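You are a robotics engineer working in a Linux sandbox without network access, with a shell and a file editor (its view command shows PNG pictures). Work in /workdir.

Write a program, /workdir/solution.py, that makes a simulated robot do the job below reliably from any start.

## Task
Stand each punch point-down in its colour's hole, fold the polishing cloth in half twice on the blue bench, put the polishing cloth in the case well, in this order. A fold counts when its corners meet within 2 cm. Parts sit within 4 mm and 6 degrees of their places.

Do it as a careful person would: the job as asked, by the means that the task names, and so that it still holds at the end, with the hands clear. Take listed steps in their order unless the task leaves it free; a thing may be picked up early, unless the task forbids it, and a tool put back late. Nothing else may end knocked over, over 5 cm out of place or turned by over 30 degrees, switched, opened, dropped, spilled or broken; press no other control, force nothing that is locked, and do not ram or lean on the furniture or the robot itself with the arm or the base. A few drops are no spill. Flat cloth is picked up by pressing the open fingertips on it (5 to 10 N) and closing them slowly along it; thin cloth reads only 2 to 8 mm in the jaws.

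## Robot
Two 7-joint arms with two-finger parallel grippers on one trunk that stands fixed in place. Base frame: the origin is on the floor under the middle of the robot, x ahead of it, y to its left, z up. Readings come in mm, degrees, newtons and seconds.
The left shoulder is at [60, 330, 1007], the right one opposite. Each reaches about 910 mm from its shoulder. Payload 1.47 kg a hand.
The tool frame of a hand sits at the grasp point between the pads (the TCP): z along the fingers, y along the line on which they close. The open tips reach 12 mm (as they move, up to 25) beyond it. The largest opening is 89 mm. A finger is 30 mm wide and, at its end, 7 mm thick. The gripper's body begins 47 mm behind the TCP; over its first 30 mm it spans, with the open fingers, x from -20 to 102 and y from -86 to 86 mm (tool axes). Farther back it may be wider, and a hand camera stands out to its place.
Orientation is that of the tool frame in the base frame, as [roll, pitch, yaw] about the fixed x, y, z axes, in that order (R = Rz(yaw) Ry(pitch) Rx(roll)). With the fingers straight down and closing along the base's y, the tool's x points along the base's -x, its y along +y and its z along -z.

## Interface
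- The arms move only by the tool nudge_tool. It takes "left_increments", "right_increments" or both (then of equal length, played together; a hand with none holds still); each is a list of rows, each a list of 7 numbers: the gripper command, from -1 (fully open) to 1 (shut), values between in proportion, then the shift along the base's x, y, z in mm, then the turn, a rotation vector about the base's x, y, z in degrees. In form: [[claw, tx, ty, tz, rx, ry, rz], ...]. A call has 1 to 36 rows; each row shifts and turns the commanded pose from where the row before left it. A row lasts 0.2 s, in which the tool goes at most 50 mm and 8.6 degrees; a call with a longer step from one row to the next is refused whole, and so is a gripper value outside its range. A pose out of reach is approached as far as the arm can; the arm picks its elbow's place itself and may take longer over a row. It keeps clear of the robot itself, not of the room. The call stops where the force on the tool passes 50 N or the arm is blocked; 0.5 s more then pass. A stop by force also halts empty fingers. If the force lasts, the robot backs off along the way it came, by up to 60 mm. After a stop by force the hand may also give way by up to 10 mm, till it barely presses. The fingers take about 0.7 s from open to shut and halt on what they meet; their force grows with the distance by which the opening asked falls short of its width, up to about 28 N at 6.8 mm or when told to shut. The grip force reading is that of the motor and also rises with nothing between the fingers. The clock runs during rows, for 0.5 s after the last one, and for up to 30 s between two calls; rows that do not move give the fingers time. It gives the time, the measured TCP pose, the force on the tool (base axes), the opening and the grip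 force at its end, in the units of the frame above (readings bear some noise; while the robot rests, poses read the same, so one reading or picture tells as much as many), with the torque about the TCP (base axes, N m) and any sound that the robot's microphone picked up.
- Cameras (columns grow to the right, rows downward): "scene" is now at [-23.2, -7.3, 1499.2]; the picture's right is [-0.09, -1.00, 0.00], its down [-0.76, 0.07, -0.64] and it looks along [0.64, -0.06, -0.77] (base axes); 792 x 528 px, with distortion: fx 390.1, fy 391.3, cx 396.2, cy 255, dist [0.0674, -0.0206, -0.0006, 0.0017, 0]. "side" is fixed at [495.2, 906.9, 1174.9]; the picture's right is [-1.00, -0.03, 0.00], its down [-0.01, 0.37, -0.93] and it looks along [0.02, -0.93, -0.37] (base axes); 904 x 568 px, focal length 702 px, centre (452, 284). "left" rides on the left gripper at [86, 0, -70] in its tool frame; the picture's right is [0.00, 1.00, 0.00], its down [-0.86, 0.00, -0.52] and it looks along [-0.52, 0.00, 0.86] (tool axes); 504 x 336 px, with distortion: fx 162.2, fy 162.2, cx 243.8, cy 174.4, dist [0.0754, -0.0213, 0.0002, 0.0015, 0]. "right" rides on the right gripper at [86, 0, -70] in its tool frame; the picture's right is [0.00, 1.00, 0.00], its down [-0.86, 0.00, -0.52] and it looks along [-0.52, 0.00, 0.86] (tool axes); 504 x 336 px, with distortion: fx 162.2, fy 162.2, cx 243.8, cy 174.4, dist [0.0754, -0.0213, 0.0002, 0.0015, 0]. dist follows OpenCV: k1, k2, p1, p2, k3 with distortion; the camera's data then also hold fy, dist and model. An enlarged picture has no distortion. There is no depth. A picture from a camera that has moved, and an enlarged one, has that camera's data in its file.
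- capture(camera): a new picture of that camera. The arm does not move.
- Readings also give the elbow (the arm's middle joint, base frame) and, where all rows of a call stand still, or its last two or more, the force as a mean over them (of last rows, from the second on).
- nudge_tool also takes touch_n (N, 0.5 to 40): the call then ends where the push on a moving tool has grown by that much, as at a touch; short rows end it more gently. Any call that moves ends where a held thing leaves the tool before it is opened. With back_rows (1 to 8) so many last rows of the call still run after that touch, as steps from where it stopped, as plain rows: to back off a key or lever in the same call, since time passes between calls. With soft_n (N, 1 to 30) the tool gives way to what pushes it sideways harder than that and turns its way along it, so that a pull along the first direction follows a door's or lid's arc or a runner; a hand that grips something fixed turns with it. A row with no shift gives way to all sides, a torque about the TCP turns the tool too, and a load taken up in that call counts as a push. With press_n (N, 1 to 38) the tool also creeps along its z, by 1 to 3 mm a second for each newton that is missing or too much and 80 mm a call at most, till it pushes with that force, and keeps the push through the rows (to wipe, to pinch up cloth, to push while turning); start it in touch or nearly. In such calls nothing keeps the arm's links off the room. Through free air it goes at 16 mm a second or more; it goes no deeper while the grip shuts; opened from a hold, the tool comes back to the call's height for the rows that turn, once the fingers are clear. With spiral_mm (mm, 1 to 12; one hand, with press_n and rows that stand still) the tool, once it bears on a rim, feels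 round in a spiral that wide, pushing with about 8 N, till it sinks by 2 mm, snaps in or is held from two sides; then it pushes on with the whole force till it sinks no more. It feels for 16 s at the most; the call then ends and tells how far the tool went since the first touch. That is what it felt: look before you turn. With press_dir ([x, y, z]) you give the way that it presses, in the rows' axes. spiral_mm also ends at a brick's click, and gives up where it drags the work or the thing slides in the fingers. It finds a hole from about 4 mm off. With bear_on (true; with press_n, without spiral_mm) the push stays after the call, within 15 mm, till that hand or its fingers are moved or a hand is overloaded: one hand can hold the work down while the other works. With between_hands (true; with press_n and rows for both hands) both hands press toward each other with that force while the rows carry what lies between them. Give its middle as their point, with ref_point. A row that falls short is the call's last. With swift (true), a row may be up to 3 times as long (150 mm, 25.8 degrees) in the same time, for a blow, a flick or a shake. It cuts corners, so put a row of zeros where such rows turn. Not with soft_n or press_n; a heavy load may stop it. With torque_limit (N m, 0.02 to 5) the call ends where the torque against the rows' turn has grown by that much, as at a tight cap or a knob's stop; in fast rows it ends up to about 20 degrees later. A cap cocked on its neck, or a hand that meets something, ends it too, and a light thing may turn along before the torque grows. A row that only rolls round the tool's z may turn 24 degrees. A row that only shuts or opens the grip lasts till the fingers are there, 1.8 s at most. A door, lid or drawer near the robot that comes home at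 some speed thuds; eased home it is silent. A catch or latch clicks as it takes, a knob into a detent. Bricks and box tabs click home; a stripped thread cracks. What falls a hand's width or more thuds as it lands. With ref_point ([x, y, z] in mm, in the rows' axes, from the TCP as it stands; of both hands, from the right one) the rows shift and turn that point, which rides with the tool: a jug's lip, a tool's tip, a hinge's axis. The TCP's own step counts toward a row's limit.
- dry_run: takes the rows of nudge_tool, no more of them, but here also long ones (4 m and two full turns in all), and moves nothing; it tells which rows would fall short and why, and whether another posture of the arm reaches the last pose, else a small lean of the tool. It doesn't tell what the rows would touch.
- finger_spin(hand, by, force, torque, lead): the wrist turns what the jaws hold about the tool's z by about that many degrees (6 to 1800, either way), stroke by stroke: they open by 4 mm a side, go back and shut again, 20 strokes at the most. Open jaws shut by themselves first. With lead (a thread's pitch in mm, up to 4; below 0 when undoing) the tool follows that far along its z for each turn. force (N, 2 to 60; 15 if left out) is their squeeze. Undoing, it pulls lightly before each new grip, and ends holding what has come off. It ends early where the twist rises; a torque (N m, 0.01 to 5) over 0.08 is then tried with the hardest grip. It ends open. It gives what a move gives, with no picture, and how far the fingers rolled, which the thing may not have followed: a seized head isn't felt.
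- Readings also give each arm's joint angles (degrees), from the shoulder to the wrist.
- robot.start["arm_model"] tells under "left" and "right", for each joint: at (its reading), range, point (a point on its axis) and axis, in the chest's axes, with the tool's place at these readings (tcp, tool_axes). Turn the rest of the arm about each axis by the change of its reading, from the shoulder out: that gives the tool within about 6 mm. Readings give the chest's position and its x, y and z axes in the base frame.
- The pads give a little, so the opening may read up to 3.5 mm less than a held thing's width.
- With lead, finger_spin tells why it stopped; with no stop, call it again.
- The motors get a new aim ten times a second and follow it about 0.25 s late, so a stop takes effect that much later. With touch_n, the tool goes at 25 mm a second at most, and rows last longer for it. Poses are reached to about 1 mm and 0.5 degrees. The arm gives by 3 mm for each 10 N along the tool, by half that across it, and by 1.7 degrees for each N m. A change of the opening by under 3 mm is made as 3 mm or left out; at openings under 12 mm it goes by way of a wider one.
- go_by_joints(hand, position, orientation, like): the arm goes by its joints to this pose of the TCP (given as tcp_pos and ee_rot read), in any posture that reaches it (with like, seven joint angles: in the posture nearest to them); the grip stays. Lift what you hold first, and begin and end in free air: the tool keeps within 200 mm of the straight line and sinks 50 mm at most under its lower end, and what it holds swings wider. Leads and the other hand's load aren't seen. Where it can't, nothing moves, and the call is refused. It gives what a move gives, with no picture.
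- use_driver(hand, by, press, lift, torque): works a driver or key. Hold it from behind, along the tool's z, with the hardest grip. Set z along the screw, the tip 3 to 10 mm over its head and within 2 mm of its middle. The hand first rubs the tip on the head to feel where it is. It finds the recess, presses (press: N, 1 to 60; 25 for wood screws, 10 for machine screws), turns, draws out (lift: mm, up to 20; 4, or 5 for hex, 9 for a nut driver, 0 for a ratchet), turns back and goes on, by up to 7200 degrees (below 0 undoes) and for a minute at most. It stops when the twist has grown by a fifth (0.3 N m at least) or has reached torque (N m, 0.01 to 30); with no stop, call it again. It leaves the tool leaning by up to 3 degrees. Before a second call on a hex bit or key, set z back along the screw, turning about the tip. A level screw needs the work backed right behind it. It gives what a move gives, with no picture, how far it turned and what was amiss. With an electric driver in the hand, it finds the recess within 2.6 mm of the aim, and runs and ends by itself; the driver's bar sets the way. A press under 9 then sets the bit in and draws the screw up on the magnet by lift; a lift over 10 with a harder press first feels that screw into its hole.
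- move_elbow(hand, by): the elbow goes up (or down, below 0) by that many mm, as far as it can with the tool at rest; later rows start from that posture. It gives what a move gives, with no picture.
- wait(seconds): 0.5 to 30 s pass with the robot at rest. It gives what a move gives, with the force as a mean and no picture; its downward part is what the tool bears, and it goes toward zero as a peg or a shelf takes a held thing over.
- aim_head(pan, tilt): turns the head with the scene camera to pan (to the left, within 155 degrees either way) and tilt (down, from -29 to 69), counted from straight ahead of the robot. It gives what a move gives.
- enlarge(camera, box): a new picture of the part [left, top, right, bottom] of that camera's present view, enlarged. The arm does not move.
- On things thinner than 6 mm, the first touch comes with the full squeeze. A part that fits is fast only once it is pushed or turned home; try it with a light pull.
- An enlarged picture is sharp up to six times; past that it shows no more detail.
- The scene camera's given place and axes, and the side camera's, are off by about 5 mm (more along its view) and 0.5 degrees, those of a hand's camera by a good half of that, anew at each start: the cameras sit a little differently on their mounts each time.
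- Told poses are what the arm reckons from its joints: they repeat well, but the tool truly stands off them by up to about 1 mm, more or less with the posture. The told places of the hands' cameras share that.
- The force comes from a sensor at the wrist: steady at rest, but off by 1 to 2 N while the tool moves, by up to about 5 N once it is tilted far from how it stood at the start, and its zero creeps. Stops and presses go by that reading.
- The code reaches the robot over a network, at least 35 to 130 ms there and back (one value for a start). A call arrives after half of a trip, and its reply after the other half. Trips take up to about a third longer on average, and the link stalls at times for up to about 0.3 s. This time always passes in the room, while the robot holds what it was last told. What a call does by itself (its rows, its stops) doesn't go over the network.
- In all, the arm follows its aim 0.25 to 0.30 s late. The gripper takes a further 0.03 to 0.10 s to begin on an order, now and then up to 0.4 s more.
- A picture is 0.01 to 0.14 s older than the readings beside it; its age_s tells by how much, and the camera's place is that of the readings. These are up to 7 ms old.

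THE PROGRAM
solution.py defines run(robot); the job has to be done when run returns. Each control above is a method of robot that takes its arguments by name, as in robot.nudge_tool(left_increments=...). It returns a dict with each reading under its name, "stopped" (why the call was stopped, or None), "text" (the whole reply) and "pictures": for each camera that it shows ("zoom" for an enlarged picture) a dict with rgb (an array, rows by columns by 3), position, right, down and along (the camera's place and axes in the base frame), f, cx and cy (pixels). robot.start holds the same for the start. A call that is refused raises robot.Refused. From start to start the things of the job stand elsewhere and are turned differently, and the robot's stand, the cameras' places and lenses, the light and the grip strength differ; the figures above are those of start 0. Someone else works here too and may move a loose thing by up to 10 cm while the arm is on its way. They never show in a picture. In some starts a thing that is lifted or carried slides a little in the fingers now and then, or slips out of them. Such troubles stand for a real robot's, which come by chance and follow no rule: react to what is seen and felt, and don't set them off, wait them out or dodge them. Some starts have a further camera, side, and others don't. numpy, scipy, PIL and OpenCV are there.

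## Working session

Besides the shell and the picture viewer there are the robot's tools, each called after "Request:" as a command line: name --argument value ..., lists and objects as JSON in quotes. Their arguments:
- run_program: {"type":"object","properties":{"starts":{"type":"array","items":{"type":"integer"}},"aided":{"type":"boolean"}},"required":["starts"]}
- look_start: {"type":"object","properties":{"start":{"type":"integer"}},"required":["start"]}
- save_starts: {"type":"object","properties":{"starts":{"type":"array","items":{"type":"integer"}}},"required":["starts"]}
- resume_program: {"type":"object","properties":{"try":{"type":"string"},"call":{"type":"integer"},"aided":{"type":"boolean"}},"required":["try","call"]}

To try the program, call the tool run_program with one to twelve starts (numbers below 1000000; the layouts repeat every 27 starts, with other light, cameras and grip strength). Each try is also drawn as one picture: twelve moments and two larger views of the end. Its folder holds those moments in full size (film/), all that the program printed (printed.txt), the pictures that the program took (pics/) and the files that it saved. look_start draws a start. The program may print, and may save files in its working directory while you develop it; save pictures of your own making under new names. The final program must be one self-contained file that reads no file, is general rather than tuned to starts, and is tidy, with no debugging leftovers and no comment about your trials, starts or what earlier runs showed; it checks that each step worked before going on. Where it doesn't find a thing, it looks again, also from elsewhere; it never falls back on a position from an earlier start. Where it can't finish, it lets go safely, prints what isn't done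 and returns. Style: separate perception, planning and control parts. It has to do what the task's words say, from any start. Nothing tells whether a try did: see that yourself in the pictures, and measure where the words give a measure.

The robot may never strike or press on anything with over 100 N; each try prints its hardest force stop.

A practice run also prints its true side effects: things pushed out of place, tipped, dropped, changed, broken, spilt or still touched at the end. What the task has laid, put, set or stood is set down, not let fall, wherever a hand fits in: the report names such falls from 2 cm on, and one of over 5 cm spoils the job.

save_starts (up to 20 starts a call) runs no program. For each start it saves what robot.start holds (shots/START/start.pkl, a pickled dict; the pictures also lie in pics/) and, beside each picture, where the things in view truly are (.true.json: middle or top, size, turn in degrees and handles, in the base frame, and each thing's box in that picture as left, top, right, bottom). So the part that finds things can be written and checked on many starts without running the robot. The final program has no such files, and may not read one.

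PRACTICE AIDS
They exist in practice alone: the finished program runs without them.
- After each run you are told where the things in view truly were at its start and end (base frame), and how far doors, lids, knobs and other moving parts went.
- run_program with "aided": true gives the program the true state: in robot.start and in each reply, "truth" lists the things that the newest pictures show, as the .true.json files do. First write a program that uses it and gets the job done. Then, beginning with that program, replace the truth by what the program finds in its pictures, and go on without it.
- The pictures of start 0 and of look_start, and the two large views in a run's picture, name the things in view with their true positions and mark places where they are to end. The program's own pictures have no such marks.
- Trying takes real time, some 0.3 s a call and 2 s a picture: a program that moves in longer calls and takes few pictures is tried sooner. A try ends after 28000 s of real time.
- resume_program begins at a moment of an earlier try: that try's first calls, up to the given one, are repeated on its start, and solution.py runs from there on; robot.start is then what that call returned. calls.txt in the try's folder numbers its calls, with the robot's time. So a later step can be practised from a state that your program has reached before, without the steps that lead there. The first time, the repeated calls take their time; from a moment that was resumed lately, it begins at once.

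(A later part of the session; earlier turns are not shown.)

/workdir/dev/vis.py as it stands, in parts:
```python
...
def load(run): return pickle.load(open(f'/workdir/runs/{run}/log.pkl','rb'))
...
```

```bash
cd /workdir; cat src/60_rig.py src/62_bench.py src/72_handling.py src/50_plan_reach.py; cat dev/head.py; cat dev/calls.py
```

```text
# ----------------------------------------------------------------------------------------------
# Control
# ----------------------------------------------------------------------------------------------

class Failed(Exception):
    """A step of the job could not be done."""


def jaw_command(opening):
    return float(np.clip(1 - 2 * opening / OPEN, -1, 1))


def swing(hand, start, goal):
    """The turn from start to goal as (change of yaw, change of lean); the yaw goes the way round
    that keeps the wrist within its range."""
    yaws = [nearest(yaw_of(pose.R), azimuth(hand, pose.p), 360) for pose in (start, goal)]
    lean = turn("z", -yaws[1]) @ goal.R @ (turn("z", -yaws[0]) @ start.R).T
    return yaws[1] - yaws[0], Rotation.from_matrix(lean).as_rotvec(degrees=True)


def rows_needed(hand, start, goal, step):
    yaw, lean = swing(hand, start, goal)
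    return int(max(1, np.ceil(length(goal.p - start.p) / step), np.ceil(np.hypot(yaw, length(lean)) / 8)))


def increments(hand, start, goal, count):
    yaw, lean = swing(hand, start, goal)
    first = yaw_of(start.R)
    axes = [turn("z", first + yaw * s) @ Rotation.from_rotvec(lean * s, degrees=True).as_matrix()
            @ turn("z", -first) @ start.R for s in np.linspace(0, 1, count + 1)]
    return [[*(goal.p - start.p) / count, *Rotation.from_matrix(b @ a.T).as_rotvec(degrees=True)]
            for a, b in zip(axes, axes[1:])]


class Rig:
    """The robot's controls, in terms of poses, openings and pictures."""

    STILL = [0.0] * 6

    def __init__(self, robot):
        self.robot = robot
        self.state = robot.start
        self.opening = {hand: OPEN for hand in SHOULDER}
        self.mount_error = {hand: np.zeros(6) for hand in SHOULDER}
        self.wide = {}

    def pose(self, hand):
        R = Rotation.from_euler("xyz", self.state[f"{hand}_ee_rot"], degrees=True).as_matrix()
        return Pose(np.array(self.state[f"{hand}_tcp_pos"], float), R)

    def force(self, hand):
        return np.array(self.state[f"{hand}_contact_force"], float)

    def width(self, hand):
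        return self.state[f"{hand}_gripper_width"]

    def squeeze(self, hand):
        return self.state[f"{hand}_finger_force"]

    def elbow_swing(self, hand):
        return abs(self.state[f"{hand}_joint angles"][2])

    def play(self, rows, **options):
        """Runs rows of [opening, shift, turn] for one or both hands; tells why it stopped, if it did."""
        count = max(map(len, rows.values()))
        for first in range(0, count, 36):
            part = {hand: own[first:first + 36] for hand, own in rows.items()}
            self.opening.update({hand: own[-1][0] for hand, own in part.items()})
            self.state = self.robot.nudge_tool(**options, **{
                f"{hand}_increments": [[jaw_command(row[0]), *map(float, row[1:])] for row in own]
                for hand, own in part.items()})
            if self.state["stopped"]:
                break
        return self.state["stopped"]

    def move(self, ways, step=48.0, **options):
        """Takes each hand through its list of poses, leg by leg together."""
        rows = {hand: [] for hand in ways}
        at = {hand: self.pose(hand) for hand in ways}
        for leg in range(max(map(len, ways.values()))):
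            goal = {hand: way[min(leg, len(way) - 1)] for hand, way in ways.items()}
            count = max(rows_needed(hand, at[hand], goal[hand], step) for hand in ways)
            for hand in ways:
                rows[hand] += [[self.opening[hand], *row] for row in increments(hand, at[hand], goal[hand], count)]
            at = goal
        return self.play(rows, **options)

    def go(self, hand, *poses, opening=None, **options):
        if opening is not None:
            self.opening[hand] = opening
        return self.move({hand: poses}, **options)

    def arrived(self, hand, pose, within=8.0):
        return length(self.pose(hand).p - pose.p) < within

    def can_go(self, hand, *poses):
        """Whether the arm would get through these poses."""
        rows = []
        for start, goal in zip((self.pose(hand), *poses), poses):
            rows += [[0.0, *map(float, row)]
                     for row in increments(hand, start, goal, -(-rows_needed(hand, start, goal, 150) // 3))]
        try:
            return "every row is in reach" in self.robot.dry_run(**{f"{hand}_increments": rows})["text"]
        except self.robot.Refused:
            return False

    def holds_punch(self, hand):
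        return self.opening[hand] == 0 and 1.5 < self.width(hand) < 16

    def raised(self, hand, by):
        pose = self.pose(hand)
        return Pose(pose.p + [0, 0, by], pose.R)

    def jaws(self, hands, *openings, **options):
        return self.play({hand: [[opening, *self.STILL] for opening in openings] for hand in hands}, **options)

    def rest(self, hand, pose):
        """Goes by the joints, which also unwinds the arm into its usual posture."""
        angles = Rotation.from_matrix(pose.R).as_euler("xyz", degrees=True)
        try:
            self.state = self.robot.go_by_joints(hand=hand, position=pose.p.tolist(), orientation=angles.tolist(),
                                                 like=[0, -10, 0, 100, 0, 90, 0])
        except self.robot.Refused:
            self.go(hand, pose)

    def _picture(self, camera, data):
        picture = Picture(data)
        return picture.shifted(self.mount_error[camera]) if camera in SHOULDER else picture

    def capture(self, camera):
        data = self.robot.capture(camera=camera)["pictures"][camera]
        self.wide[camera] = Picture(data), self.pose(camera) if camera in SHOULDER else None
        return self._picture(camera, data)

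    def look(self, camera, points):
        """An enlarged picture that just holds these points."""
        if camera not in self.wide:
            self.capture(camera)
        wide, then = self.wide[camera]
        if then is not None:
            now = self.pose(camera)
            points = (points - now.p) @ now.R @ then.R.T + then.p
        box = [int(round(edge)) for edge in wide.frame(points)]
        return self._picture(camera, self.robot.enlarge(camera=camera, box=box)["pictures"]["zoom"])


PARK = {LEFT: Pose(np.array([330.0, 560.0, 1100.0]), pointing_down(20)),
        RIGHT: Pose(np.array([330.0, -560.0, 1100.0]), pointing_down(-20))}
WORK_AREA = np.array([620.0, -120.0])


class Bench:
    """What is known about the things on the bench, and the looks that keep it up to date."""

    def __init__(self, rig):
        self.rig = rig
        self.case = None
        self.rack = None
        self.placed = []        # the punches that stand in their holes
        self.strays = {}        # those that have dropped into a wrong hole, and where
        self.edge = None
        self.cloth = None

    def travel(self, hand, goal, opening=None):
        """Up to the travel height, across, and down to the goal; tells whether the hand got there."""
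        rig = self.rig
        for attempt in range(3):
            if attempt == 2:
                rig.go(hand, aloft(hand, rig.pose(hand), 50))
                rig.rest(hand, aloft(hand, goal, 50))
            low = [pose for pose in (rig.pose(hand), goal) if tip_of(pose)[2] < TRAVEL_HEIGHT - 1]
            stopped = rig.go(hand, *[aloft(hand, pose) for pose in low], goal, opening=opening)
            if rig.arrived(hand, goal) or (stopped and "force" in stopped):
                break
            note("travel short", hand, rig.pose(hand).p - goal.p, [l for l in rig.state["text"].split("\n") if "reach" in l] if not stopped else stopped[:70])
        return rig.arrived(hand, goal)

    def park(self, hand):
        rig = self.rig
        if not rig.arrived(hand, PARK[hand]):
            rig.go(hand, aloft(hand, rig.pose(hand), 130 if rig.holds_punch(hand) else 60))
            rig.rest(hand, PARK[hand])

    def give_way(self, hand):
        """Takes the other hand out of this one's way."""
        self.park(LEFT if hand == RIGHT else RIGHT)

    def standing(self):
        return {**self.rack.punches, **self.strays, **{colour: self.case.hole(colour) for colour in self.placed}}

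    def look_from_above(self, hand, xy, radius, height=450.0, aside=(0, 0), yaw=None, opening=OPEN):
        """A picture of the bench round xy, from a camera that stands over it or that far aside."""
        yaw = azimuth(hand, xy) if yaw is None else yaw
        target = at_height(np.asarray(xy)[:2] + aside - 0.26 * height * unit(yaw), BENCH_Z)
        self.travel(hand, viewpoint(hand, target, height, yaw, 15), opening)
        return self.rig.look(hand, circle(xy, radius, BENCH_Z))

    def overviews(self, hand):
        """Wide pictures of the bench from one place after another."""
        self.park(hand)
        yield self.rig.capture("scene")
        side = 1 if hand == LEFT else -1
        for y in (150, 400, -50):
            target = np.array([620, side * y, BENCH_Z])
            self.travel(hand, viewpoint(hand, target, 450, azimuth(hand, target), 30))
            yield self.rig.capture(hand)

    def search(self, hand, find, confirm, what):
        """Looks for a thing from afar until a close look confirms the place."""
        for picture in self.overviews(hand):
            guess = find(picture)
            found = None if guess is None else confirm(guess)
            if found is not None:
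                return found
        raise Failed(f"the {what} is nowhere to be seen")

    def view_rings(self, hand, swivel, pitch):
        """(picture, case) from a close look at the rings, or None."""
        case = self.case
        self.travel(hand, viewpoint(hand, at_height(case.middle, HOLE_TOP), 270,
                                    azimuth(hand, case.middle) + swivel, pitch))
        picture = self.rig.look(hand, np.concatenate([circle(case.hole(COLOURS[end]), 30, HOLE_TOP) for end in (0, -1)]))
        found = find_case(picture, case, 40)
        return None if found is None else (picture, found)

    def look_into(self, hand, case):
        """A picture from over the well, whence neither the bar nor the punches hide anything."""
        return self.look_from_above(hand, case.place([0, -94]), 240, 400, -50 * case.axes[1], opening=None)

    def view_case(self, hand, guess):
        """The case, if it lies near the guess."""
        for _ in range(2):
            picture = self.look_into(hand, guess)
            spotted = spot_case(picture, guess.well, 130) or guess
            found = find_case(picture, spotted, 12) or find_case(picture, guess, 12)
            if length((found or spotted).middle - guess.middle) < 40:
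                break
            guess = found or spotted
        return found

    def locate_case(self, hand):
        seen = self.case and self.view_case(hand, self.case)
        self.case = seen or self.search(hand, lambda picture: spot_case(picture, WORK_AREA, 380),
                                        lambda guess: self.view_case(hand, guess), "case")
        note("case", self.case.middle, self.case.angle)

    def calibrate(self, hand):
        """Measures how the hand's camera sits on its mount, from three looks at the rings."""
        for _ in range(3):
            sightings = [self.view_rings(hand, swivel, pitch) for swivel, pitch in ((-80, 0), (0, 30), (80, 0))]
            if all(sightings) and np.ptp([case.middle for _, case in sightings], axis=0).max() < 15:
                error, self.case = mount_error(sightings)
                self.rig.mount_error[hand] += error
                note("mount", hand, error)
                return
            self.locate_case(hand)

    def survey(self):
        """Finds the case and the bench's edge, and calibrates both hands' cameras."""
        for hand in (LEFT, RIGHT):
            self.give_way(hand)
            self.locate_case(hand)
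            self.calibrate(hand)
            if hand == LEFT:
                self.locate_edge()

    def view_rack(self, middle, angle, margin):
        """The rack and its punches from a close look at its side, or None."""
        rig = self.rig
        for _ in range(3):
            target = at_height(middle, HOLE_TOP + 35)
            self.travel(RIGHT, viewpoint(RIGHT, target, 290, nearest(angle, azimuth(RIGHT, middle), 180) + 90, 0), OPEN)
            row = find_rack(rig.look(RIGHT, circle(middle, 140 + margin, target[2])), middle, margin + 20)
            if row is None:
                return None
            (middle, angle), margin = row, 50
            if length(middle - target[:2]) < 35:
                break
        holes = row_holes(middle, angle)
        found = punches_in_holes(rig.look(RIGHT, row_space(middle, angle)),
                                 [colour for colour in COLOURS if colour not in self.placed], dict(enumerate(holes)))
        return Rack(middle, angle, {colour: holes[k] for colour, k in found.items()})

    def locate_rack(self):
        seen = self.rack and self.view_rack(self.rack.middle, self.rack.angle, margin=110)
        self.rack = seen or self.search(RIGHT, lambda picture: locate_rack(picture, WORK_AREA - [0, 100], 330),
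                                        lambda guess: self.view_rack(*guess, margin=50), "rack")
        note("rack", self.rack.middle, self.rack.angle, len(self.rack.punches))

    def view_well(self, hand):
        """The outline of the cloth in or on the case, or None."""
        self.give_way(hand)
        self.locate_case(hand)
        return find_cloth_in_case(self.look_into(hand, self.case), self.case)

    def check_holes(self, colour):
        """Finds out whether that punch stands in one of the holes that were free."""
        self.locate_case(RIGHT)
        holes = {hole: self.case.hole(hole) for hole in COLOURS}
        taken = [xy for other, xy in self.standing().items() if other != colour]
        free = {hole: xy for hole, xy in holes.items() if all(length(xy - other) > 15 for other in taken)}
        self.strays.pop(colour, None)
        for pose in side_views(self.case)[:2]:
            if self.travel(RIGHT, pose, OPEN):
                picture = self.rig.look(RIGHT, row_space(self.case.middle, self.case.angle))
                hole = punches_in_holes(picture, [colour], free).get(colour)
                note("holes", colour, hole)
                if hole == colour:
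                    return self.placed.append(colour)
                if hole is not None:
                    return self.strays.update({colour: holes[hole]})

    def locate_fallen(self, colour, near):
        """Looks for a fallen punch near a place, and then ever farther off."""
        grid = pattern_grid(130, 650, 260).reshape(-1, 2) + [[(self.edge + 900) / 2, 0]]
        places = [np.asarray(near)[:2]] + sorted((xy + [dx, 0] for xy in grid for dx in (-130, 130)),
                                                 key=lambda xy: length(xy - near[:2]))
        for place in places:
            hand = RIGHT if place[1] < 150 else LEFT
            self.give_way(hand)
< truncated lines 323-333 >
...h_edge(self.rig.capture("scene"), [350, y - 300], 220)
        for x in ([] if guess is None else [guess + 20]) + [300, 450]:
            self.edge = find_bench_edge(self.look_from_above(LEFT, [x + 60, y], 170, yaw=0), [x, y], 100)
            if self.edge is not None:
                return
        raise Failed("the bench's edge is nowhere to be seen")

    def view_cloth(self, around, radius=250.0):
        """The cloth's outline from above, or None; looks again if it lies off the middle of the picture."""
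        for _ in range(3):
            cloth = find_cloth(self.look_from_above(LEFT, around, radius, yaw=0), around, radius + 60, self.case)
            if cloth is None or np.abs(cloth.points - around).max() < radius - 5:
                break
            around, radius = cloth.centre, 250.0
        return cloth

    def locate_cloth(self, around=None, radius=250.0):
        seen = None if around is None else self.view_cloth(np.asarray(around, float), radius)
        self.cloth = seen or self.search(LEFT, lambda picture: find_cloth(picture, [620, 300], 560, self.case),
                                         lambda guess: self.view_cloth(guess.centre), "cloth")
        note("cloth", self.cloth.centre)
        return self.cloth


PIN_FORCE = 25.0            # enough to hold cloth that catches on the bench's edge


class Handling:
    """The ways in which the hands take hold of cloth."""

    def __init__(self, rig):
        self.rig = rig

    def press(self, poses, force, opening):
        """Sets the fingertips down on the cloth."""
        rig = self.rig
        rig.opening.update(dict.fromkeys(poses, opening))
        rig.move({hand: [with_tips_at(pose, opening, height) for height in (70, 16, 5)]
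                  for hand, pose in poses.items()})
        rig.jaws(poses, *[opening] * 3, press_n=force, press_dir=DOWN)

    def lift(self, hands, by=70.0):
        ways = {hand: [self.rig.raised(hand, by)] for hand in hands}
        for _ in range(3):
            if not self.rig.move(ways):
                break

    def unwind(self, hand, pose):
        """Turns of the tool swing the elbow aside, where the arm can jam; this brings it back, over the pose."""
        if self.rig.elbow_swing(hand) > 25:
            self.rig.rest(hand, aloft(hand, Pose(pose.p, pointing_down(azimuth(hand, pose.p))), 60))

    def drag(self, hand, way, force):
        """Takes the pressing fingertips along the way; tells whether they came to its end."""
        rig, opening = self.rig, self.rig.opening[hand]
        level = min(tip_height(rig.pose(hand), opening), 10)
        way = [with_tips_at(pose, opening, level) for pose in way]
        rig.go(hand, *way, step=32, press_n=force, press_dir=DOWN)
        return rig.arrived(hand, way[-1], 25)

    def slide(self, hand, way):
        """Moves the cloth under two fingertips from the first pose through the others."""
        self.unwind(hand, way[0])
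        self.press({hand: way[0]}, 5.5, SHOVE_OPENING)
        self.drag(hand, way[1:], 5.5)
        self.lift([hand])

    def hang(self, off, back):
        """Pins a corner and takes it along both ways. The pin is not lifted while the cloth hangs from it."""
        self.unwind(LEFT, off[0])
        self.press({LEFT: off[0]}, PIN_FORCE, 0)
        self.drag(LEFT, off[1:], PIN_FORCE)
        for aside in (0, 60, -60, 120):
            at = self.rig.pose(LEFT)
            detour = [Pose(at.p + [0, aside, 0], at.R)] if aside else []
            if self.drag(LEFT, detour + [pose for pose in back[:-1] if pose.p[0] > at.p[0]] + back[-1:], PIN_FORCE):
                break
        self.lift([LEFT])

    def dab(self, xy, yaw):
        """Presses a crease flat under two fingertips."""
        self.press({LEFT: pitched(LEFT, xy, 0, nearest(yaw, azimuth(LEFT, xy), 180))}, 18, SHOVE_OPENING)
        self.lift([LEFT], 30)

    def iron(self, way):
        """Wipes a corner flat."""
        rig = self.rig
        rig.go(LEFT, *way[:3], opening=0, step=20)
        rig.jaws([LEFT], 0, 0, 0, press_n=6, press_dir=DOWN)
        self.drag(LEFT, way[3:], 6)
        self.lift([LEFT], 45)

    def holds(self, hand):
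        return 1.0 < self.rig.width(hand) < 25

    def squeeze(self, hands):
        """Shuts the jaws anew where they have not taken a firm hold."""
        for hand in hands:
            if self.rig.squeeze(hand) < 15:
                self.rig.jaws([hand], self.rig.width(hand) + 5, 0)
        note(" hold", *[(self.rig.width(hand), self.rig.squeeze(hand)) for hand in hands])
        return all(map(self.holds, hands))

    def gather(self, poses, opening, force):
        """Gathers flat cloth between the pressing fingertips."""
        rig = self.rig
        openings = np.linspace(opening, RIDGE_WIDTH, int(opening / 5))
        swung = np.maximum(np.diff(tip_reach(openings)), 0)
        rig.play({hand: [[opening, *(pose.R @ [0.4 * (-1) ** i, 0, -out]), 0, 0, 0]
                         for i, (opening, out) in enumerate(zip(openings[1:], swung))]
                  for hand, pose in poses.items()}, press_n=force, press_dir=DOWN)
        rig.play({hand: [[opening, 0, 0, up, 0, 0, 0] for opening, up in ((RIDGE_WIDTH, 2.5), (0, 0.5), (0, 0.5))]
                  for hand in poses})
        return self.squeeze(poses)

    def pinch(self, poses):
        """Pinches up cloth that lies flat on the bench."""
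        self.press(poses, 6, PINCH_OPENING)
        return self.gather(poses, PINCH_OPENING, 6)

    def pinch_by_feel(self, hand, pose, force):
        """Pinches up cloth whose height is not known. Layers take a wider pinch than a single sheet."""
        self.rig.go(hand, with_tips_at(pose, SHOVE_OPENING, 0), touch_n=5)
        self.rig.jaws([hand], *[SHOVE_OPENING] * 3, press_n=force, press_dir=DOWN)
        return self.gather({hand: pose}, SHOVE_OPENING, force)

    def scoop(self, hand, way, thickest):
        """Takes cloth that juts over the bench's edge by its faces. Too thick a hold has crumpled it."""
        rig = self.rig
        rig.go(hand, *[pose for _, pose in way[:3]], opening=way[0][0], step=35)
        if not rig.arrived(hand, way[2][1], 5):
            return False
        poses = [rig.pose(hand)] + [pose for _, pose in way[3:]]
        rows = [[opening, *(to.p - at.p), 0, 0, 0] for (opening, _), at, to in zip(way[3:], poses, poses[1:])]
        rig.play({hand: rows[:-1] + [[0, *rows[-1][1:]], [0, *rig.STILL]]})
        return self.squeeze([hand]) and rig.width(hand) < thickest

    def release(self, hands, opening=50.0):
        """Opens the jaws, the lower finger no nearer to the ground than it is, and draws them back."""
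        rig = self.rig
        rise = {hand: rig.pose(hand).R[:, 1] * np.clip(3 * rig.pose(hand).R[2, 1], -1, 1) for hand in hands}
        rig.play({hand: [[share * opening, *(opening / 4 * rise[hand]), 0, 0, 0] for share in (0.5, 1)] for hand in hands})
        rig.move({hand: [backed(rig.pose(hand), 35)] for hand in hands})
        self.lift(hands, 45)


# ----------------------------------------------------------------------------------------------
# Planning: places in, poses out
# ----------------------------------------------------------------------------------------------

WRIST_REACH = 618.0


def wrist_of(hand, pose):
    """Where the forearm ends at this pose."""
    along = pose.R[:, 2]
    to_flange = pose.p - 247 * along - SHOULDER[hand]
    across = to_flange - along * (to_flange @ along)
    return SHOULDER[hand] + to_flange - 76 * across / length(across)


def stretch(hand, pose):
    """Distance from the shoulder to the wrist that this pose asks for."""
    return length(wrist_of(hand, pose) - SHOULDER[hand])


def reachable(hand, pose, margin=0.0, most_swivel=150.0):
    swivel = abs(wrap(yaw_of(pose.R) - azimuth(hand, pose.p)))
    return stretch(hand, pose) < WRIST_REACH - margin and swivel < most_swivel


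def hand_boxes(opening):
    """The gripper as boxes (low, high) in the tool frame; it is the same on both sides of y = 0."""
    tip, gap = tip_reach(opening), opening / 2
    boxes = [((-15.5, gap, tip - far), (15.5, gap + 7 + 0.4 * far, tip - near))
             for near, far in ((0, 8), (8, 16), (16, 26), (26, 40), (40, 72))]
    boxes += [((-20, 0, -77), (20, gap + 44, -47)),      # knuckles
              ((20, 0, -100), (102, 48, -47)),           # camera
              ((-42, 0, -250), (42, 64, -77)),           # housing
              ((-80, 0, -165), (0, 35, -95))]            # connector
    return np.array(boxes, float)


def clearance(pose, opening, points):
    """Least distance from the gripper to the points."""
    if len(points) == 0:
        return np.inf
    local = (points - pose.p) @ pose.R
    local[:, 1] = np.abs(local[:, 1])
    boxes = hand_boxes(opening)[:, None]
    outside = np.maximum(np.maximum(boxes[:, :, 0] - local, local - boxes[:, :, 1]), 0)
    return float(np.sqrt((outside ** 2).sum(-1).min()))


def punch_points(standing):
    """Points on the surface of standing punches, given as {colour: xy}."""
    rings = [circle(xy, PUNCH_RADIUS + 0.3, head_height(colour) - drop)
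             for colour, xy in standing.items() for drop in (0, 7, 15, 30, 50)]
    return np.concatenate(rings) if rings else np.empty((0, 3))


def drawn_in(hand, pose):
    """The pose, moved toward the arm if it is out of reach."""
    inward = -at_height(unit(azimuth(hand, pose.p)), 0)
    for _ in range(40):
        if stretch(hand, pose) < WRIST_REACH - 10:
            break
        pose = Pose(pose.p + 10 * inward, pose.R)
    return pose


def viewpoint(hand, target, distance, yaw, pitch):
    """A pose whose camera looks at the target from that distance, as nearly as the reach allows."""
    R = pointing_down(yaw, pitch)
    return drawn_in(hand, Pose(np.asarray(target, float) - R @ (distance * CAMERA_AXIS + CAMERA_IN_TOOL), R))


# ---- DEV ----
import pickle, time, sys, re, traceback
VERBOSE=False; SHOW=None
class Spy:
    def __init__(s, robot):
        s.r=robot; s.Refused=robot.Refused; s.log=[]; s.t0=time.time(); s.tag=''; s.truth={}; s.n=0; s.calls=[]
        s.start=robot.start if 'left_tcp_pos' in robot.start else robot.wait(seconds=0.5); s.last=s.start; s.note(robot.start)
    def note(s,r):
        for t in r.get('truth') or []: s.truth[t['name']]=t
    def __getattr__(s,name):
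        def call(**k):
            r=getattr(s.r,name)(**k); s.note(r); s.n+=1
            if 'left_tcp_pos' in r:
                s.last=r; s.calls.append(dict(n=s.n,name=name,k=k,who=[f.name for f in traceback.extract_stack()][-7:-1],r={a:b for a,b in r.items() if a not in('pictures','arm_model')}))
                if SHOW: s.show(SHOW,name+' '+str(r['stopped'] or '')[:60])
                if r['stopped'] and 'touch_n' not in k and 'held thing' not in r['stopped']: print('STOPPED',s.n,r['time_s'],r['stopped'][:150])
            if name in('capture','enlarge'):
                f=sys._getframe(1); names=[]
                while f: names.append(f.f_code.co_name); f=f.f_back
                who=next((n for n in names if n not in('capture','look','call','<listcomp>','<lambda>','look_from_above','view_cloth','locate_cloth','shove','_picture')),'')
                s.log.append(dict(tag=(s.tag or who),n=s.n,cam=k['camera'],pic=list(r['pictures'].values())[0],truth=r.get('truth'),state={a:b for a,b in s.last.items() if a not in('pictures','truth','text','arm_model')}))
            return r
        return call
    def show(s,h,tag=''):
        L=s.last; print(tag,'#%d'%s.n,L['time_s'],h[0],L[h+'_tcp_pos'],'F',L[h+'_contact_force'],'w',L[h+'_gripper_width'],L[h+'_finger_force'])
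    def save(s): pickle.dump(s.log,open('log.pkl','wb')); pickle.dump(s.calls,open('calls.pkl','wb'))
def true_case(T):
    c=T['gift case']; return Case(np.array(c['centre'][:2])+94*unit(c['yaw']+90),c['yaw'])
def true_punches(T): return {c:np.array(T[c+' grip punch']['centre'][:2]) for c in COLOURS if c+' grip punch' in T}
def run(robot):
    global S
    S=Spy(robot)
    try: trial(S)
    except Failed as e: print('FAILED',e)
    finally: S.save(); print('sim',S.last['time_s'],'real %.0f'%(time.time()-S.t0),'calls',S.n)
def note(*a):
    out=[]; t=S.truth.get('polishing cloth')
    if a[0].startswith('cloth') and t:
        K=np.array(t['own_corners']); D=sorted(round(length(K[i]-K[j])) for i in range(4) for j in range(i))
        a=a+('| open %.2f top %d'%(t['lies_open'],t['top_z']-740),'d',D if D[0]<30 else [D[0],D[-2],D[-1]], ' '.join('%d,%d,%d'%(k[0],k[1],k[2]-740) for k in K) if D[-1]<60 else [int(k[2]-740) for k in K] if t['lies_open']>.9 or D[0]<30 else '', t['centre'] if 'well' in a[0] else '')
    for x in a:
        if a[0] in (" hover"," insert"," done"," over") and not VERBOSE and not any(v is None for v in a) or a[0] in COLOURS and not VERBOSE: return
        if a[0] in ('lies',' upright') and isinstance(x,str) and x+' grip punch' in S.truth: t=S.truth[x+' grip punch']; out.append('[true %s tilt %s]'%(t['centre'],t['tilt']))
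        if isinstance(x,str) and x in COLOURS and x+' grip punch' in S.truth and a[0]==' over':
            t=S.truth[x+' grip punch']; out.append('true foot %s tilt %s'%(t['foot_top_z'][0],t['tilt']))
        elif isinstance(x,np.ndarray): out.append(str(x.round(1).tolist()))
        elif isinstance(x,float): out.append('%.1f'%x)
        elif isinstance(x,tuple): out.append(re.sub(r'np.float64\((-?\d+\.\d)\d*\)|(\.\d)\d+',r'\1\2',str(x)))
        else: out.append(str(x))
    print('#%d %.0f'%(S.n,S.last['time_s']),*out)
def peek(h):
    L=S.last; S.tag='peek'; p=np.array(L[h+'_tcp_pos']); w=Picture(S.r.start['pictures']['scene']) if 'pictures' in S.r.start and 'scene' in S.r.start['pictures'] else Picture(S.capture(camera='scene')['pictures']['scene'])
    S.enlarge(camera='scene',box=[int(e) for e in w.frame(np.r_[circle(p,90,p[2]),circle(p,170 if p[2]>900 else 90,740)])]); S.tag=''

def known_bench(S,rig):
    S.capture(camera='scene'); S.capture(camera='left'); S.capture(camera='right'); T=S.truth; b=Bench(rig); b.case=true_case(T); k=T.get('tempering block'); P=true_punches(T)
    b.edge=T['blue bench']['top'][0]-423 if 'top' in T['blue bench'] else T['blue bench']['centre'][0]-423
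    b.placed=[c for c in P if length(P[c]-b.case.hole(c))<5]
    if k: mid=np.array(k['centre'][:2]); b.rack=Rack(mid,k['yaw'],{c:P[c] for c in P if length(P[c]-mid)<130})
    for h in SHOULDER: rig.opening[h]=0 if rig.squeeze(h)>10 else rig.width(h)
    return b
import sys,pickle,numpy as np
run,a,b,h=sys.argv[1],int(sys.argv[2]),int(sys.argv[3]),sys.argv[4]
for c in pickle.load(open(f'/workdir/runs/{run}/calls.pkl','rb')):
    if a<=c['n']<=b:
        r=c['r']; k=c['k']; rows=k.get(h+'_increments')
        print(c['n'],r['time_s'],c['name'][:6],'/'.join(w for w in c['who'][-4:] if w not in('play','move','go','call')),len(rows) if rows else '-',r[h+'_tcp_pos'],r[h+'_ee_rot'],'F',r[h+'_contact_force'],'w',r[h+'_gripper_width'],r[h+'_finger_force'],(r['stopped'] or '')[:50])
```

```bash
cd /workdir; python - <<'E'
import pickle
for c in pickle.load(open('/workdir/runs/081_start221/calls.pkl','rb')):
    if c['n'] in (283,284,285,286):
        print(c['n'],c['r']['text'][:1500]); print(c['r']['right_joint angles']); 
        if c['n']==286: 
            for r in c['k']['right_increments']: print([round(x,1) for x in r])
E
cat runs/081_start221/printed.txt | sed -n 1,200p | tail -60
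```

```text
283 time_s: 504.6
left_tcp_pos: [330.1, 559.7, 1099.5]
left_ee_rot: [179.9, 0.1, 20.0]
left_contact_force: [0.1, -0.9, -0.2]
left_moment: [0.12, 0.0, -0.01]
left_gripper_width: 88.9
left_finger_force: 0.0
left_joint angles: [-17.9, -24.9, -17.3, 118.0, -7.1, 86.0, -13.2]
left_elbow: [-18.9, 320.8, 1294.0]
right_tcp_pos: [683.2, 70.5, 1047.1]
right_ee_rot: [135.2, 0.1, 166.6]
right_contact_force: [-0.6, 0.7, 0.8]
right_moment: [-0.2, -0.05, -0.16]
right_gripper_width: 5.3
right_finger_force: 28.1
right_joint angles: [-139.3, -36.6, 154.1, 69.4, 60.4, 60.4, -167.9]
right_elbow: [236.0, -209.0, 1214.1]
right joints allow a turn about the tool's z of: [340.0, -10.0]
chest position: [0.2, -0.1, 1007.0]
chest axes: [[1.0, 0.0, -0.0001], [0.0, 1.0, 0.0], [0.0001, 0.0, 1.0]]
head pan, tilt: [-16.1, 43.5]
[-139.3, -36.6, 154.1, 69.4, 60.4, 60.4, -167.9]
284 time_s: 505.4
left_tcp_pos: [330.0, 559.9, 1099.4]
left_ee_rot: [179.9, 0.1, 20.0]
left_contact_force: [0.1, -0.9, -0.1]
left_moment: [0.12, 0.0, 0.0]
left_gripper_width: 88.9
left_finger_force: 0.1
left_joint angles: [-17.9, -24.8, -17.3, 118.0, -7.1, 86.0, -13.2]
left_elbow: [-18.9, 320.8, 1294.0]
right_tcp_pos: [682.2, 70.5, 1047.8]
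right_ee_rot: [134.8, 0.0, 167.0]
right_contact_force: [-0.9, 0.6, 0.9]
right_moment: [-0.17, -0.06, -0.16]
right_gripper_width: 5.3
right_finger_force: 27.9
right_joint angles: [-139.5, -36.5, 154.3, 69.6, 60.9, 60.6, -168.5]
right_elbow: [236.0, -209.0, 1214.1]
right joints allow a turn about the tool's z of: [340.0, -10.0]
chest position: [0.1, -0.0, 1007.0]
chest axes: [[1.0, 0.0, 0.0], [0.0, 1.0, 0.0], [0.0, 0.0, 1.0]]
head pan, tilt: [-16.1, 43.5]
[-139.5, -36.5, 154.3, 69.6, 60.9, 60.6, -168.5]
285 time_s: 508.4
left_tcp_pos: [330.1, 559.8, 1099.4]
left_ee_rot: [179.9, 0.1, 20.0]
left_contact_force: [0.3, -0.6, 0.0]
left_moment: [0.07, 0.04, 0.0]
left_gripper_width: 88.9
left_finger_force: 0.1
left_joint angles: [-17.9, -24.9, -17.3, 118.0, -7.1, 86.0, -13.2]
left_elbow: [-18.9, 320.8, 1294.0]
right_tcp_pos: [686.6, 87.1, 901.9]
right_ee_rot: [122.1, 0.1, 167.0]
right_contact_force: [-1.0, 0.9, 0.8]
right_moment: [-0.22, -0.06, -0.19]
right_gripper_width: 5.3
right_finger_force: 27.8
right_joint angles: [-111.7, -95.2, 81.6, 85.9, 154.3, 97.4, -175.4]
right_elbow: [216.8, -78.0, 988.1]
right joints allow a turn about the tool's z of: [360.0, -10.0]
chest position: [0.1, -0.0, 1007.0]
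chest axes: [[1.0, 0.0, 0.0], [0.0, 1.0, 0.0], [0.0, 0.0, 1.0]]
head pan, tilt: [-16.1, 43.5]
[-111.7, -95.2, 81.6, 85.9, 154.3, 97.4, -175.4]
286 time_s: 511.4
left_tcp_pos: [330.0, 559.8, 1099.4]
left_ee_rot: [179.9, 0.1, 20.0]
left_contact_force: [0.3, -0.6, 0.0]
left_moment: [0.07, 0.04, -0.01]
left_gripper_width: 88.9
left_finger_force: 0.0
left_joint angles: [-17.9, -24.9, -17.3, 118.0, -7.1, 86.0, -13.2]
left_elbow: [-18.9, 320.8, 1294.0]
right_tcp_pos: [657.7, -40.9, 814.0]
right_ee_rot: [133.3, -0.2, 166.8]
right_contact_force: [-0.8, 0.8, 0.8]
right_moment: [-0.14, -0.08, -0.17]
right_gripper_width: 5.3
right_finger_force: 27.8
right_joint angles: [-114.1, -115.7, 74.1, 102.5, 163.6, 114.7, -175.5]
right_elbow: [215.9, -104.0, 893.0]
right hand out of reach, approached as far as the arm can: row 12 (row 12: joint 2, 7 at its end (1 is at the shoulder); short by 15.0 mm and 1.0 degrees)
right joints allow a turn about the tool's z of: [360.0, 0.0]
chest position: [0.1, -0.0, 1007.0]
chest axes: [[1.0, 0.0, 0.0], [0.0, 1.0, 0.0], [0.0, 0.0, 1.0]]
head pan, tilt: [-16.1, 43.5]
[-114.1, -115.7, 74.1, 102.5, 163.6, 114.7, -175.5]
[1.0, -3.7, -16.1, -2.3, -0.6, 0.2, -0.0]
[1.0, -3.7, -16.1, -2.3, -0.6, 0.2, -0.0]
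[1.0, -3.7, -16.1, -2.3, -0.6, 0.2, -0.0]
[1.0, -1.9, -8.3, -8.8, -0.6, 0.2, 0.0]
[1.0, -1.9, -8.3, -8.8, -0.6, 0.2, 0.0]
[1.0, -1.9, -8.3, -8.8, -0.6, 0.2, 0.0]
[1.0, -2.0, -8.7, -11.9, -1.3, 0.3, -0.0]
[1.0, -2.0, -8.7, -11.9, -1.3, 0.3, -0.0]
[1.0, -2.0, -8.7, -11.9, -1.3, 0.3, 0.0]
[1.0, -3.2, -13.7, -8.8, -1.5, 0.3, 0.0]
[1.0, -3.2, -13.7, -8.8, -1.5, 0.3, 0.0]
[1.0, -3.2, -13.7, -8.8, -1.5, 0.3, -0.0]
[1.0, -3.2, -13.7, -8.8, -1.5, 0.3, 0.0]
[1.0, -3.3, -14.3, -6.7, -1.0, 0.2, 0.0]
[1.0, -3.3, -14.3, -6.7, -1.0, 0.2, -0.0]
[1.0, -2.5, -10.7, -3.5, 0.0, 0.0, 0.0]
[1.0, -2.5, -10.7, -3.5, 0.0, 0.0, 0.0]
#582 1143 cloth [457.6, 409.0] | open 0.29 top 14 d [6, 10, 17, 19, 23, 25] 452,504,11 458,507,4 439,510,2 433,511,1 
#582 1143 corner [561.1, 411.4] 184.6 13.3
#589 1161 cloth [706.5, 324.5] | open 0.29 top 21 d [6, 11, 24, 24, 32, 32] 728,419,8 728,418,2 707,429,1 697,424,1 
#589 1161 folded? [2.3, -129.5] 0.933
#589 1161 flat? 0.266 [160.7, 135.5, 144.8, 140.7]
#595 1171 cloth [457.0, 407.4] | open 0.29 top 21 d [6, 11, 24, 24, 31, 31] 459,504,8 460,504,2 437,510,1 429,502,1 
#595 1171 corner [563.4, 407.0] 182.3 10.3
#602 1189 cloth [705.8, 327.3] | open 0.29 top 21 d [6, 10, 25, 27, 32, 34] 730,421,8 729,421,2 706,430,1 697,425,1 
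#602 1189 folded? [2.6, -129.8] 0.932
#602 1189 flat? 0.266 [162.0, 132.7, 145.7, 140.0]
#608 1215  hold (3.5, 11.9)
#618 1231 cloth [580.9, 278.2] | open 0.22 top 61 d [41, 107, 137]  
#618 1231 folded? [-1.8, -127.5] 0.761
#618 1231 flat? 0.213 [128.4, 155.5, 98.5, 144.5]
#624 1248 cloth [455.0, 413.1] | open 0.25 top 41 d [38, 100, 127]  
#624 1248 corner [563.6, 399.9] 179.3 9.1
#632 1268 cloth [690.4, 324.3] | open 0.31 top 28 d [68, 106, 158]  
#632 1268 folded? [4.1, -93.9] 0.838
#632 1268 flat? 0.294 [126.8, 155.9, 123.8, 198.5]
#638 1282 cloth [452.3, 406.9] | open 0.32 top 24 d [62, 104, 150]  
#638 1282 corner [558.7, 407.7] 189.3 2.9
#646 1304 cloth [630.6, 351.5] | open 0.47 top 43 d [85, 279, 280]  
#646 1304 folded? [18.4, 39.3] 0.707
#646 1304 flat? 0.451 [42.8, 280.8, 159.7, 302.3]
#652 1319 cloth [531.2, 419.0] | open 0.47 top 46 d [81, 244, 247]  
#652 1319 corner [665.6, 354.0] 170.8 9.0
#660 1341 cloth [653.0, 342.2] | open 0.38 top 36 d [88, 269, 275]  
#660 1341 folded? [-3.0, 39.6] 0.626
#660 1341 flat? 0.348 [64.0, 330.9, 45.1, 302.7]
#666 1350 cloth [545.2, 402.7] | open 0.38 top 30 d [89, 263, 305]  
#666 1350 corner [707.9, 401.7] 169.2 8.4
#673 1369 cloth [633.3, 329.2] | open 0.41 top 30 d [117, 259, 316]  
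#673 1369 folded? [11.7, 65.5] 0.583
#673 1369 flat? 0.384 [22.0, 359.1, 37.1, 325.2]
#679 1378 cloth [535.0, 405.6] | open 0.42 top 30 d [118, 256, 315]  
#679 1378 corner [710.5, 401.0] 176.3 5.8
#686 1397 cloth [638.4, 326.5] | open 0.45 top 31 d [40, 279, 314]  
#686 1397 folded? [71.5, -1.9] 0.570
#686 1397 flat? 0.421 [352.8, 6.9, 266.4, 217.7]
#692 1408 cloth [534.8, 404.6] | open 0.45 top 30 d [40, 281, 317]  
#692 1408 corner [703.9, 400.6] 173.6 4.8
#699 1429 cloth [637.7, 324.1] | open 0.45 top 30 d [39, 280, 314]  
#699 1429 folded? [71.9, -1.1] 0.565
#699 1429 flat? 0.419 [348.6, 10.9, 267.2, 217.5]
#705 1448  hold (3.3, 27.7)
#715 1465 cloth [595.8, 295.4] | open 0.25 top 53 d [42, 179, 244]  
#715 1465 folded? [-53.1, 15.1] 0.677
#715 1465 flat? 0.228 [68.5, 283.0, 46.3, 292.9]
#721 1482 cloth [495.5, 406.7] | open 0.29 top 34 d [48, 174, 301]  
#721 1482 corner [663.9, 426.3] 213.2 26.2
#729 1504 cloth [601.3, 333.5] | open 0.52 top 31 d [131, 289, 390]  
#729 1504 folded? [53.1, 64.6] 0.609
#729 1504 flat? 0.505 [43.0, 371.1, 206.8, 288.9]
#735 1518 cloth [465.3, 407.9] | open 0.54 top 29 d [128, 287, 386]  
#735 1518 corner [592.5, 394.0] 177.8 17.4
#743 1537 cloth [601.7, 337.2] | open 0.96 top 10 d [283, 387, 416] [2, 1, 1, 1] 
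#743 1537 folded? [149.6, 7.3] 0.914
#743 1537 flat? 0.944 [280.2, 279.1, 280.2, 281.7]
#765 1580 cloth [602.7, 336.1] | open 0.98 top 8 d [286, 400, 418] [2, 1, 1, 1] 
#765 1580 tent [604.2, 336.0] -56.1 [15.0, 15.0, 18.0, 28.0, 28.0, 19.0, 12.0, 9.0, 8.0]
```

```bash
cd /workdir; cat dev/lib.py; cat dev/lanes.py; cat src/10_geometry.py | sed -n 1,180p
```

```text
import glob,json,pickle
_src=''.join(open(f).read() for f in sorted(glob.glob('/workdir/src/*.py')))
exec(compile(_src,'SRC','exec'))
def things(s):
    T={}
    for f in glob.glob(f'/workdir/shots/{s}/pics/*.true.json')+glob.glob(f'/workdir/shots/{(s+27)%54}/pics/*.true.json'):
        for t in json.load(open(f))['things']: T[t['name']]=t
    return T
def true_case(T):
    c=T['gift case']; return Case(np.array(c['centre'][:2])+94*unit(c['yaw']+90),c['yaw'])
def true_punches(T): return {c:np.array(T[c+' grip punch']['centre'][:2]) for c in COLOURS if c+' grip punch' in T}
import sys; sys.path.insert(0,'dev')
exec(open('dev/lib.py').read())
for s in range(27):
    T=things(s); case=true_case(T); b=T['blue bench']; edge=(b['top'] if 'top' in b else b['centre'])[0]-423
    lane=plan_lane(case,edge); c=np.array([edge,lane])+DRAWN_TO; out=[]
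    for ang in (-55,-59,-51):
        w=plan_tent(c,ang,292,case_points(case),6)
        if w is None: out.append(None); continue
        al=[round((tip_of(p)[:2]-tip_of(w[LEFT][0])[:2])@unit(ang)) for p in w[LEFT]]
        out.append((min(al),al[-1],round(max(lean_of(p.R) for p in w[RIGHT])),round(min(room(h,x,50,case_points(case)) for h,x in w.items()))))
    print(s,edge,round(lane),out)
"""Punches into their holes, then the polishing cloth folded twice and laid in the case well.

Units are mm, degrees and newtons; places are in the robot's base frame.
The file has four parts: geometry, perception, planning and control.
"""
from collections import namedtuple
from contextlib import suppress
from copy import copy
from itertools import combinations, product

import cv2
import numpy as np
from scipy import ndimage, optimize
from scipy.sparse.csgraph import dijkstra
from scipy.spatial.transform import Rotation

LEFT, RIGHT = "left", "right"
SHOULDER = {LEFT: np.array([60.0, 330.0, 1007.0]), RIGHT: np.array([60.0, -330.0, 1007.0])}
OPEN = 89.0                 # widest opening of the jaws
TIP = 25.0                  # the shut fingertips stand this far beyond the TCP
CAMERA_IN_TOOL = np.array([86.0, 0.0, -70.0])
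CAMERA_AXIS = np.array([-0.517, 0.0, 0.856])
DOWN = [0.0, 0.0, -1.0]

BENCH_Z = 740.0
CLOTH_SIDE = 295.0

COLOURS = ("white", "yellow", "orange", "red", "pink", "purple", "blue", "green", "black")
PUNCH_LENGTH = {colour: 112.0 + 4 * i for i, colour in enumerate(COLOURS)}
PUNCH_RADIUS = 6.0
PIN_RADIUS = {colour: 1.0 + 0.5 * i for i, colour in enumerate(COLOURS)}
HEAD_RADIUS = 4.9           # of the flat on the head
SLEEVE = (9.0, 45.0)        # the coloured grip runs between these distances from the head
PITCH = 31.0                # spacing of the holes, in the case and in the rack
HOLE_TOP = BENCH_Z + 62
HOLE_FLOOR = BENCH_Z + 6    # also the floor of the case well
WELL_RIM = BENCH_Z + 32


# ----------------------------------------------------------------------------------------------
# Geometry
# ----------------------------------------------------------------------------------------------

Pose = namedtuple("Pose", "p R")


def unit(angle):
    return np.array([np.cos(np.radians(angle)), np.sin(np.radians(angle))])


def bearing(v):
    return float(np.degrees(np.arctan2(v[1], v[0])))


def wrap(angle, period=360.0):
    return (angle + period / 2) % period - period / 2


def nearest(angle, to, period):
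    """The angle, changed by whole periods so that it lies closest to `to`."""
    return to + wrap(angle - to, period)


def length(v):
    return float(np.linalg.norm(v))


def at_height(xy, z):
    xy = np.asarray(xy, float)[..., :2]
    return np.concatenate([xy, np.broadcast_to(z, xy.shape[:-1])[..., None]], -1)


def circle(centre, radius, z, count=8):
    return at_height(np.asarray(centre)[:2] + radius * unit(np.arange(count) * 360 / count).T, z)


def turn(axis, angle):
    return Rotation.from_euler(axis, angle, degrees=True).as_matrix()


def pointing_down(yaw, pitch=0.0, roll=0.0):
    """Tool axes with the camera side toward `yaw`; the fingers lean toward that side by `pitch`
    and toward yaw + 90 by `roll`."""
    return turn("z", yaw) @ turn("x", roll) @ turn("y", -pitch) @ np.diag([1.0, -1.0, -1.0])


def yaw_of(R):
    return float(np.degrees(np.arctan2(R[0, 1], -R[1, 1])))


def lean_of(R):
    return float(np.degrees(np.arccos(np.clip(-R[2, 2], -1, 1))))


def azimuth(hand, point):
    return bearing(np.asarray(point)[:2] - SHOULDER[hand][:2])


def tip_pose(xy, height, R):
    """The pose that puts the shut fingertips at xy, `height` above the bench."""
    return Pose(at_height(xy, BENCH_Z + height) - TIP * R[:, 2], R)


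def tip_of(pose):
    return pose.p + TIP * pose.R[:, 2]


def backed(pose, by):
    """The pose, drawn back along the fingers."""
    return Pose(pose.p - by * pose.R[:, 2], pose.R)


def tip_reach(opening):
    """How far the fingertips stand beyond the TCP at this opening; they swing on 55 mm links."""
    return np.sqrt(55.0 ** 2 - (opening / 2 - 9.0) ** 2) - 30.0


class Case:
    """The gift case. Its own x runs along the holes from white to black; the well lies toward -y."""

    HALF_LENGTH, BAR_HALF_WIDTH, WELL_MIDDLE, WELL_FRONT, WALL = 148.0, 22.0, -113.0, -210.0, 7.0
    RING = (7.7, 12.6)

    def __init__(self, middle, angle):
        self.middle, self.angle = np.asarray(middle, float), float(angle)
        self.axes = np.array([unit(angle), unit(angle + 90)])

    def place(self, local):
        return self.middle + np.asarray(local, float) @ self.axes

    def local(self, xy):
        return (np.asarray(xy, float)[..., :2] - self.middle) @ self.axes.T

    def hole(self, colour):
        return self.place([(COLOURS.index(colour) - 4) * PITCH, 0])

    @property
    def well(self):
        return self.place([0, self.WELL_MIDDLE])

    @property
    def corners(self):
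        x, back, front = self.HALF_LENGTH, self.BAR_HALF_WIDTH, self.WELL_FRONT
        return self.place([[x, back], [-x, back], [-x, front], [x, front]])

    @property
    def bar(self):
        """Corners of the raised bar that has the holes."""
        return self.place(np.array([[1, 1], [-1, 1], [-1, -1], [1, -1]]) * [self.HALF_LENGTH, self.BAR_HALF_WIDTH])

    def beyond_well(self, xy):
        """How far points lie outside the well's walls; below zero inside."""
        half = [self.HALF_LENGTH - self.WALL, -self.BAR_HALF_WIDTH - self.WELL_MIDDLE]
        return (np.abs(self.local(xy) - [0, self.WELL_MIDDLE]) - half).max(-1)

    def beyond_case(self, xy):
        """How far points lie outside the case; below zero inside."""
        middle = (self.WELL_FRONT + self.BAR_HALF_WIDTH) / 2
        return (np.abs(self.local(xy) - [0, middle]) - [self.HALF_LENGTH, self.BAR_HALF_WIDTH - middle]).max(-1)

    @property
    def left_end(self):
        return float(self.corners[:, 1].max())


def head_height(colour):
    """Height of the head of a punch that stands in a hole."""
    return HOLE_FLOOR + PUNCH_LENGTH[colour]


def row_holes(middle, angle):
    return middle + np.outer(np.arange(-4, 5) * PITCH, unit(angle))


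def row_space(middle, angle):
    """Points that enclose a row of holes and the punches in it."""
    return np.concatenate([circle(end, 30, z) for end in row_holes(middle, angle)[[0, -1]]
                           for z in (HOLE_TOP, head_height(COLOURS[-1]))])
```

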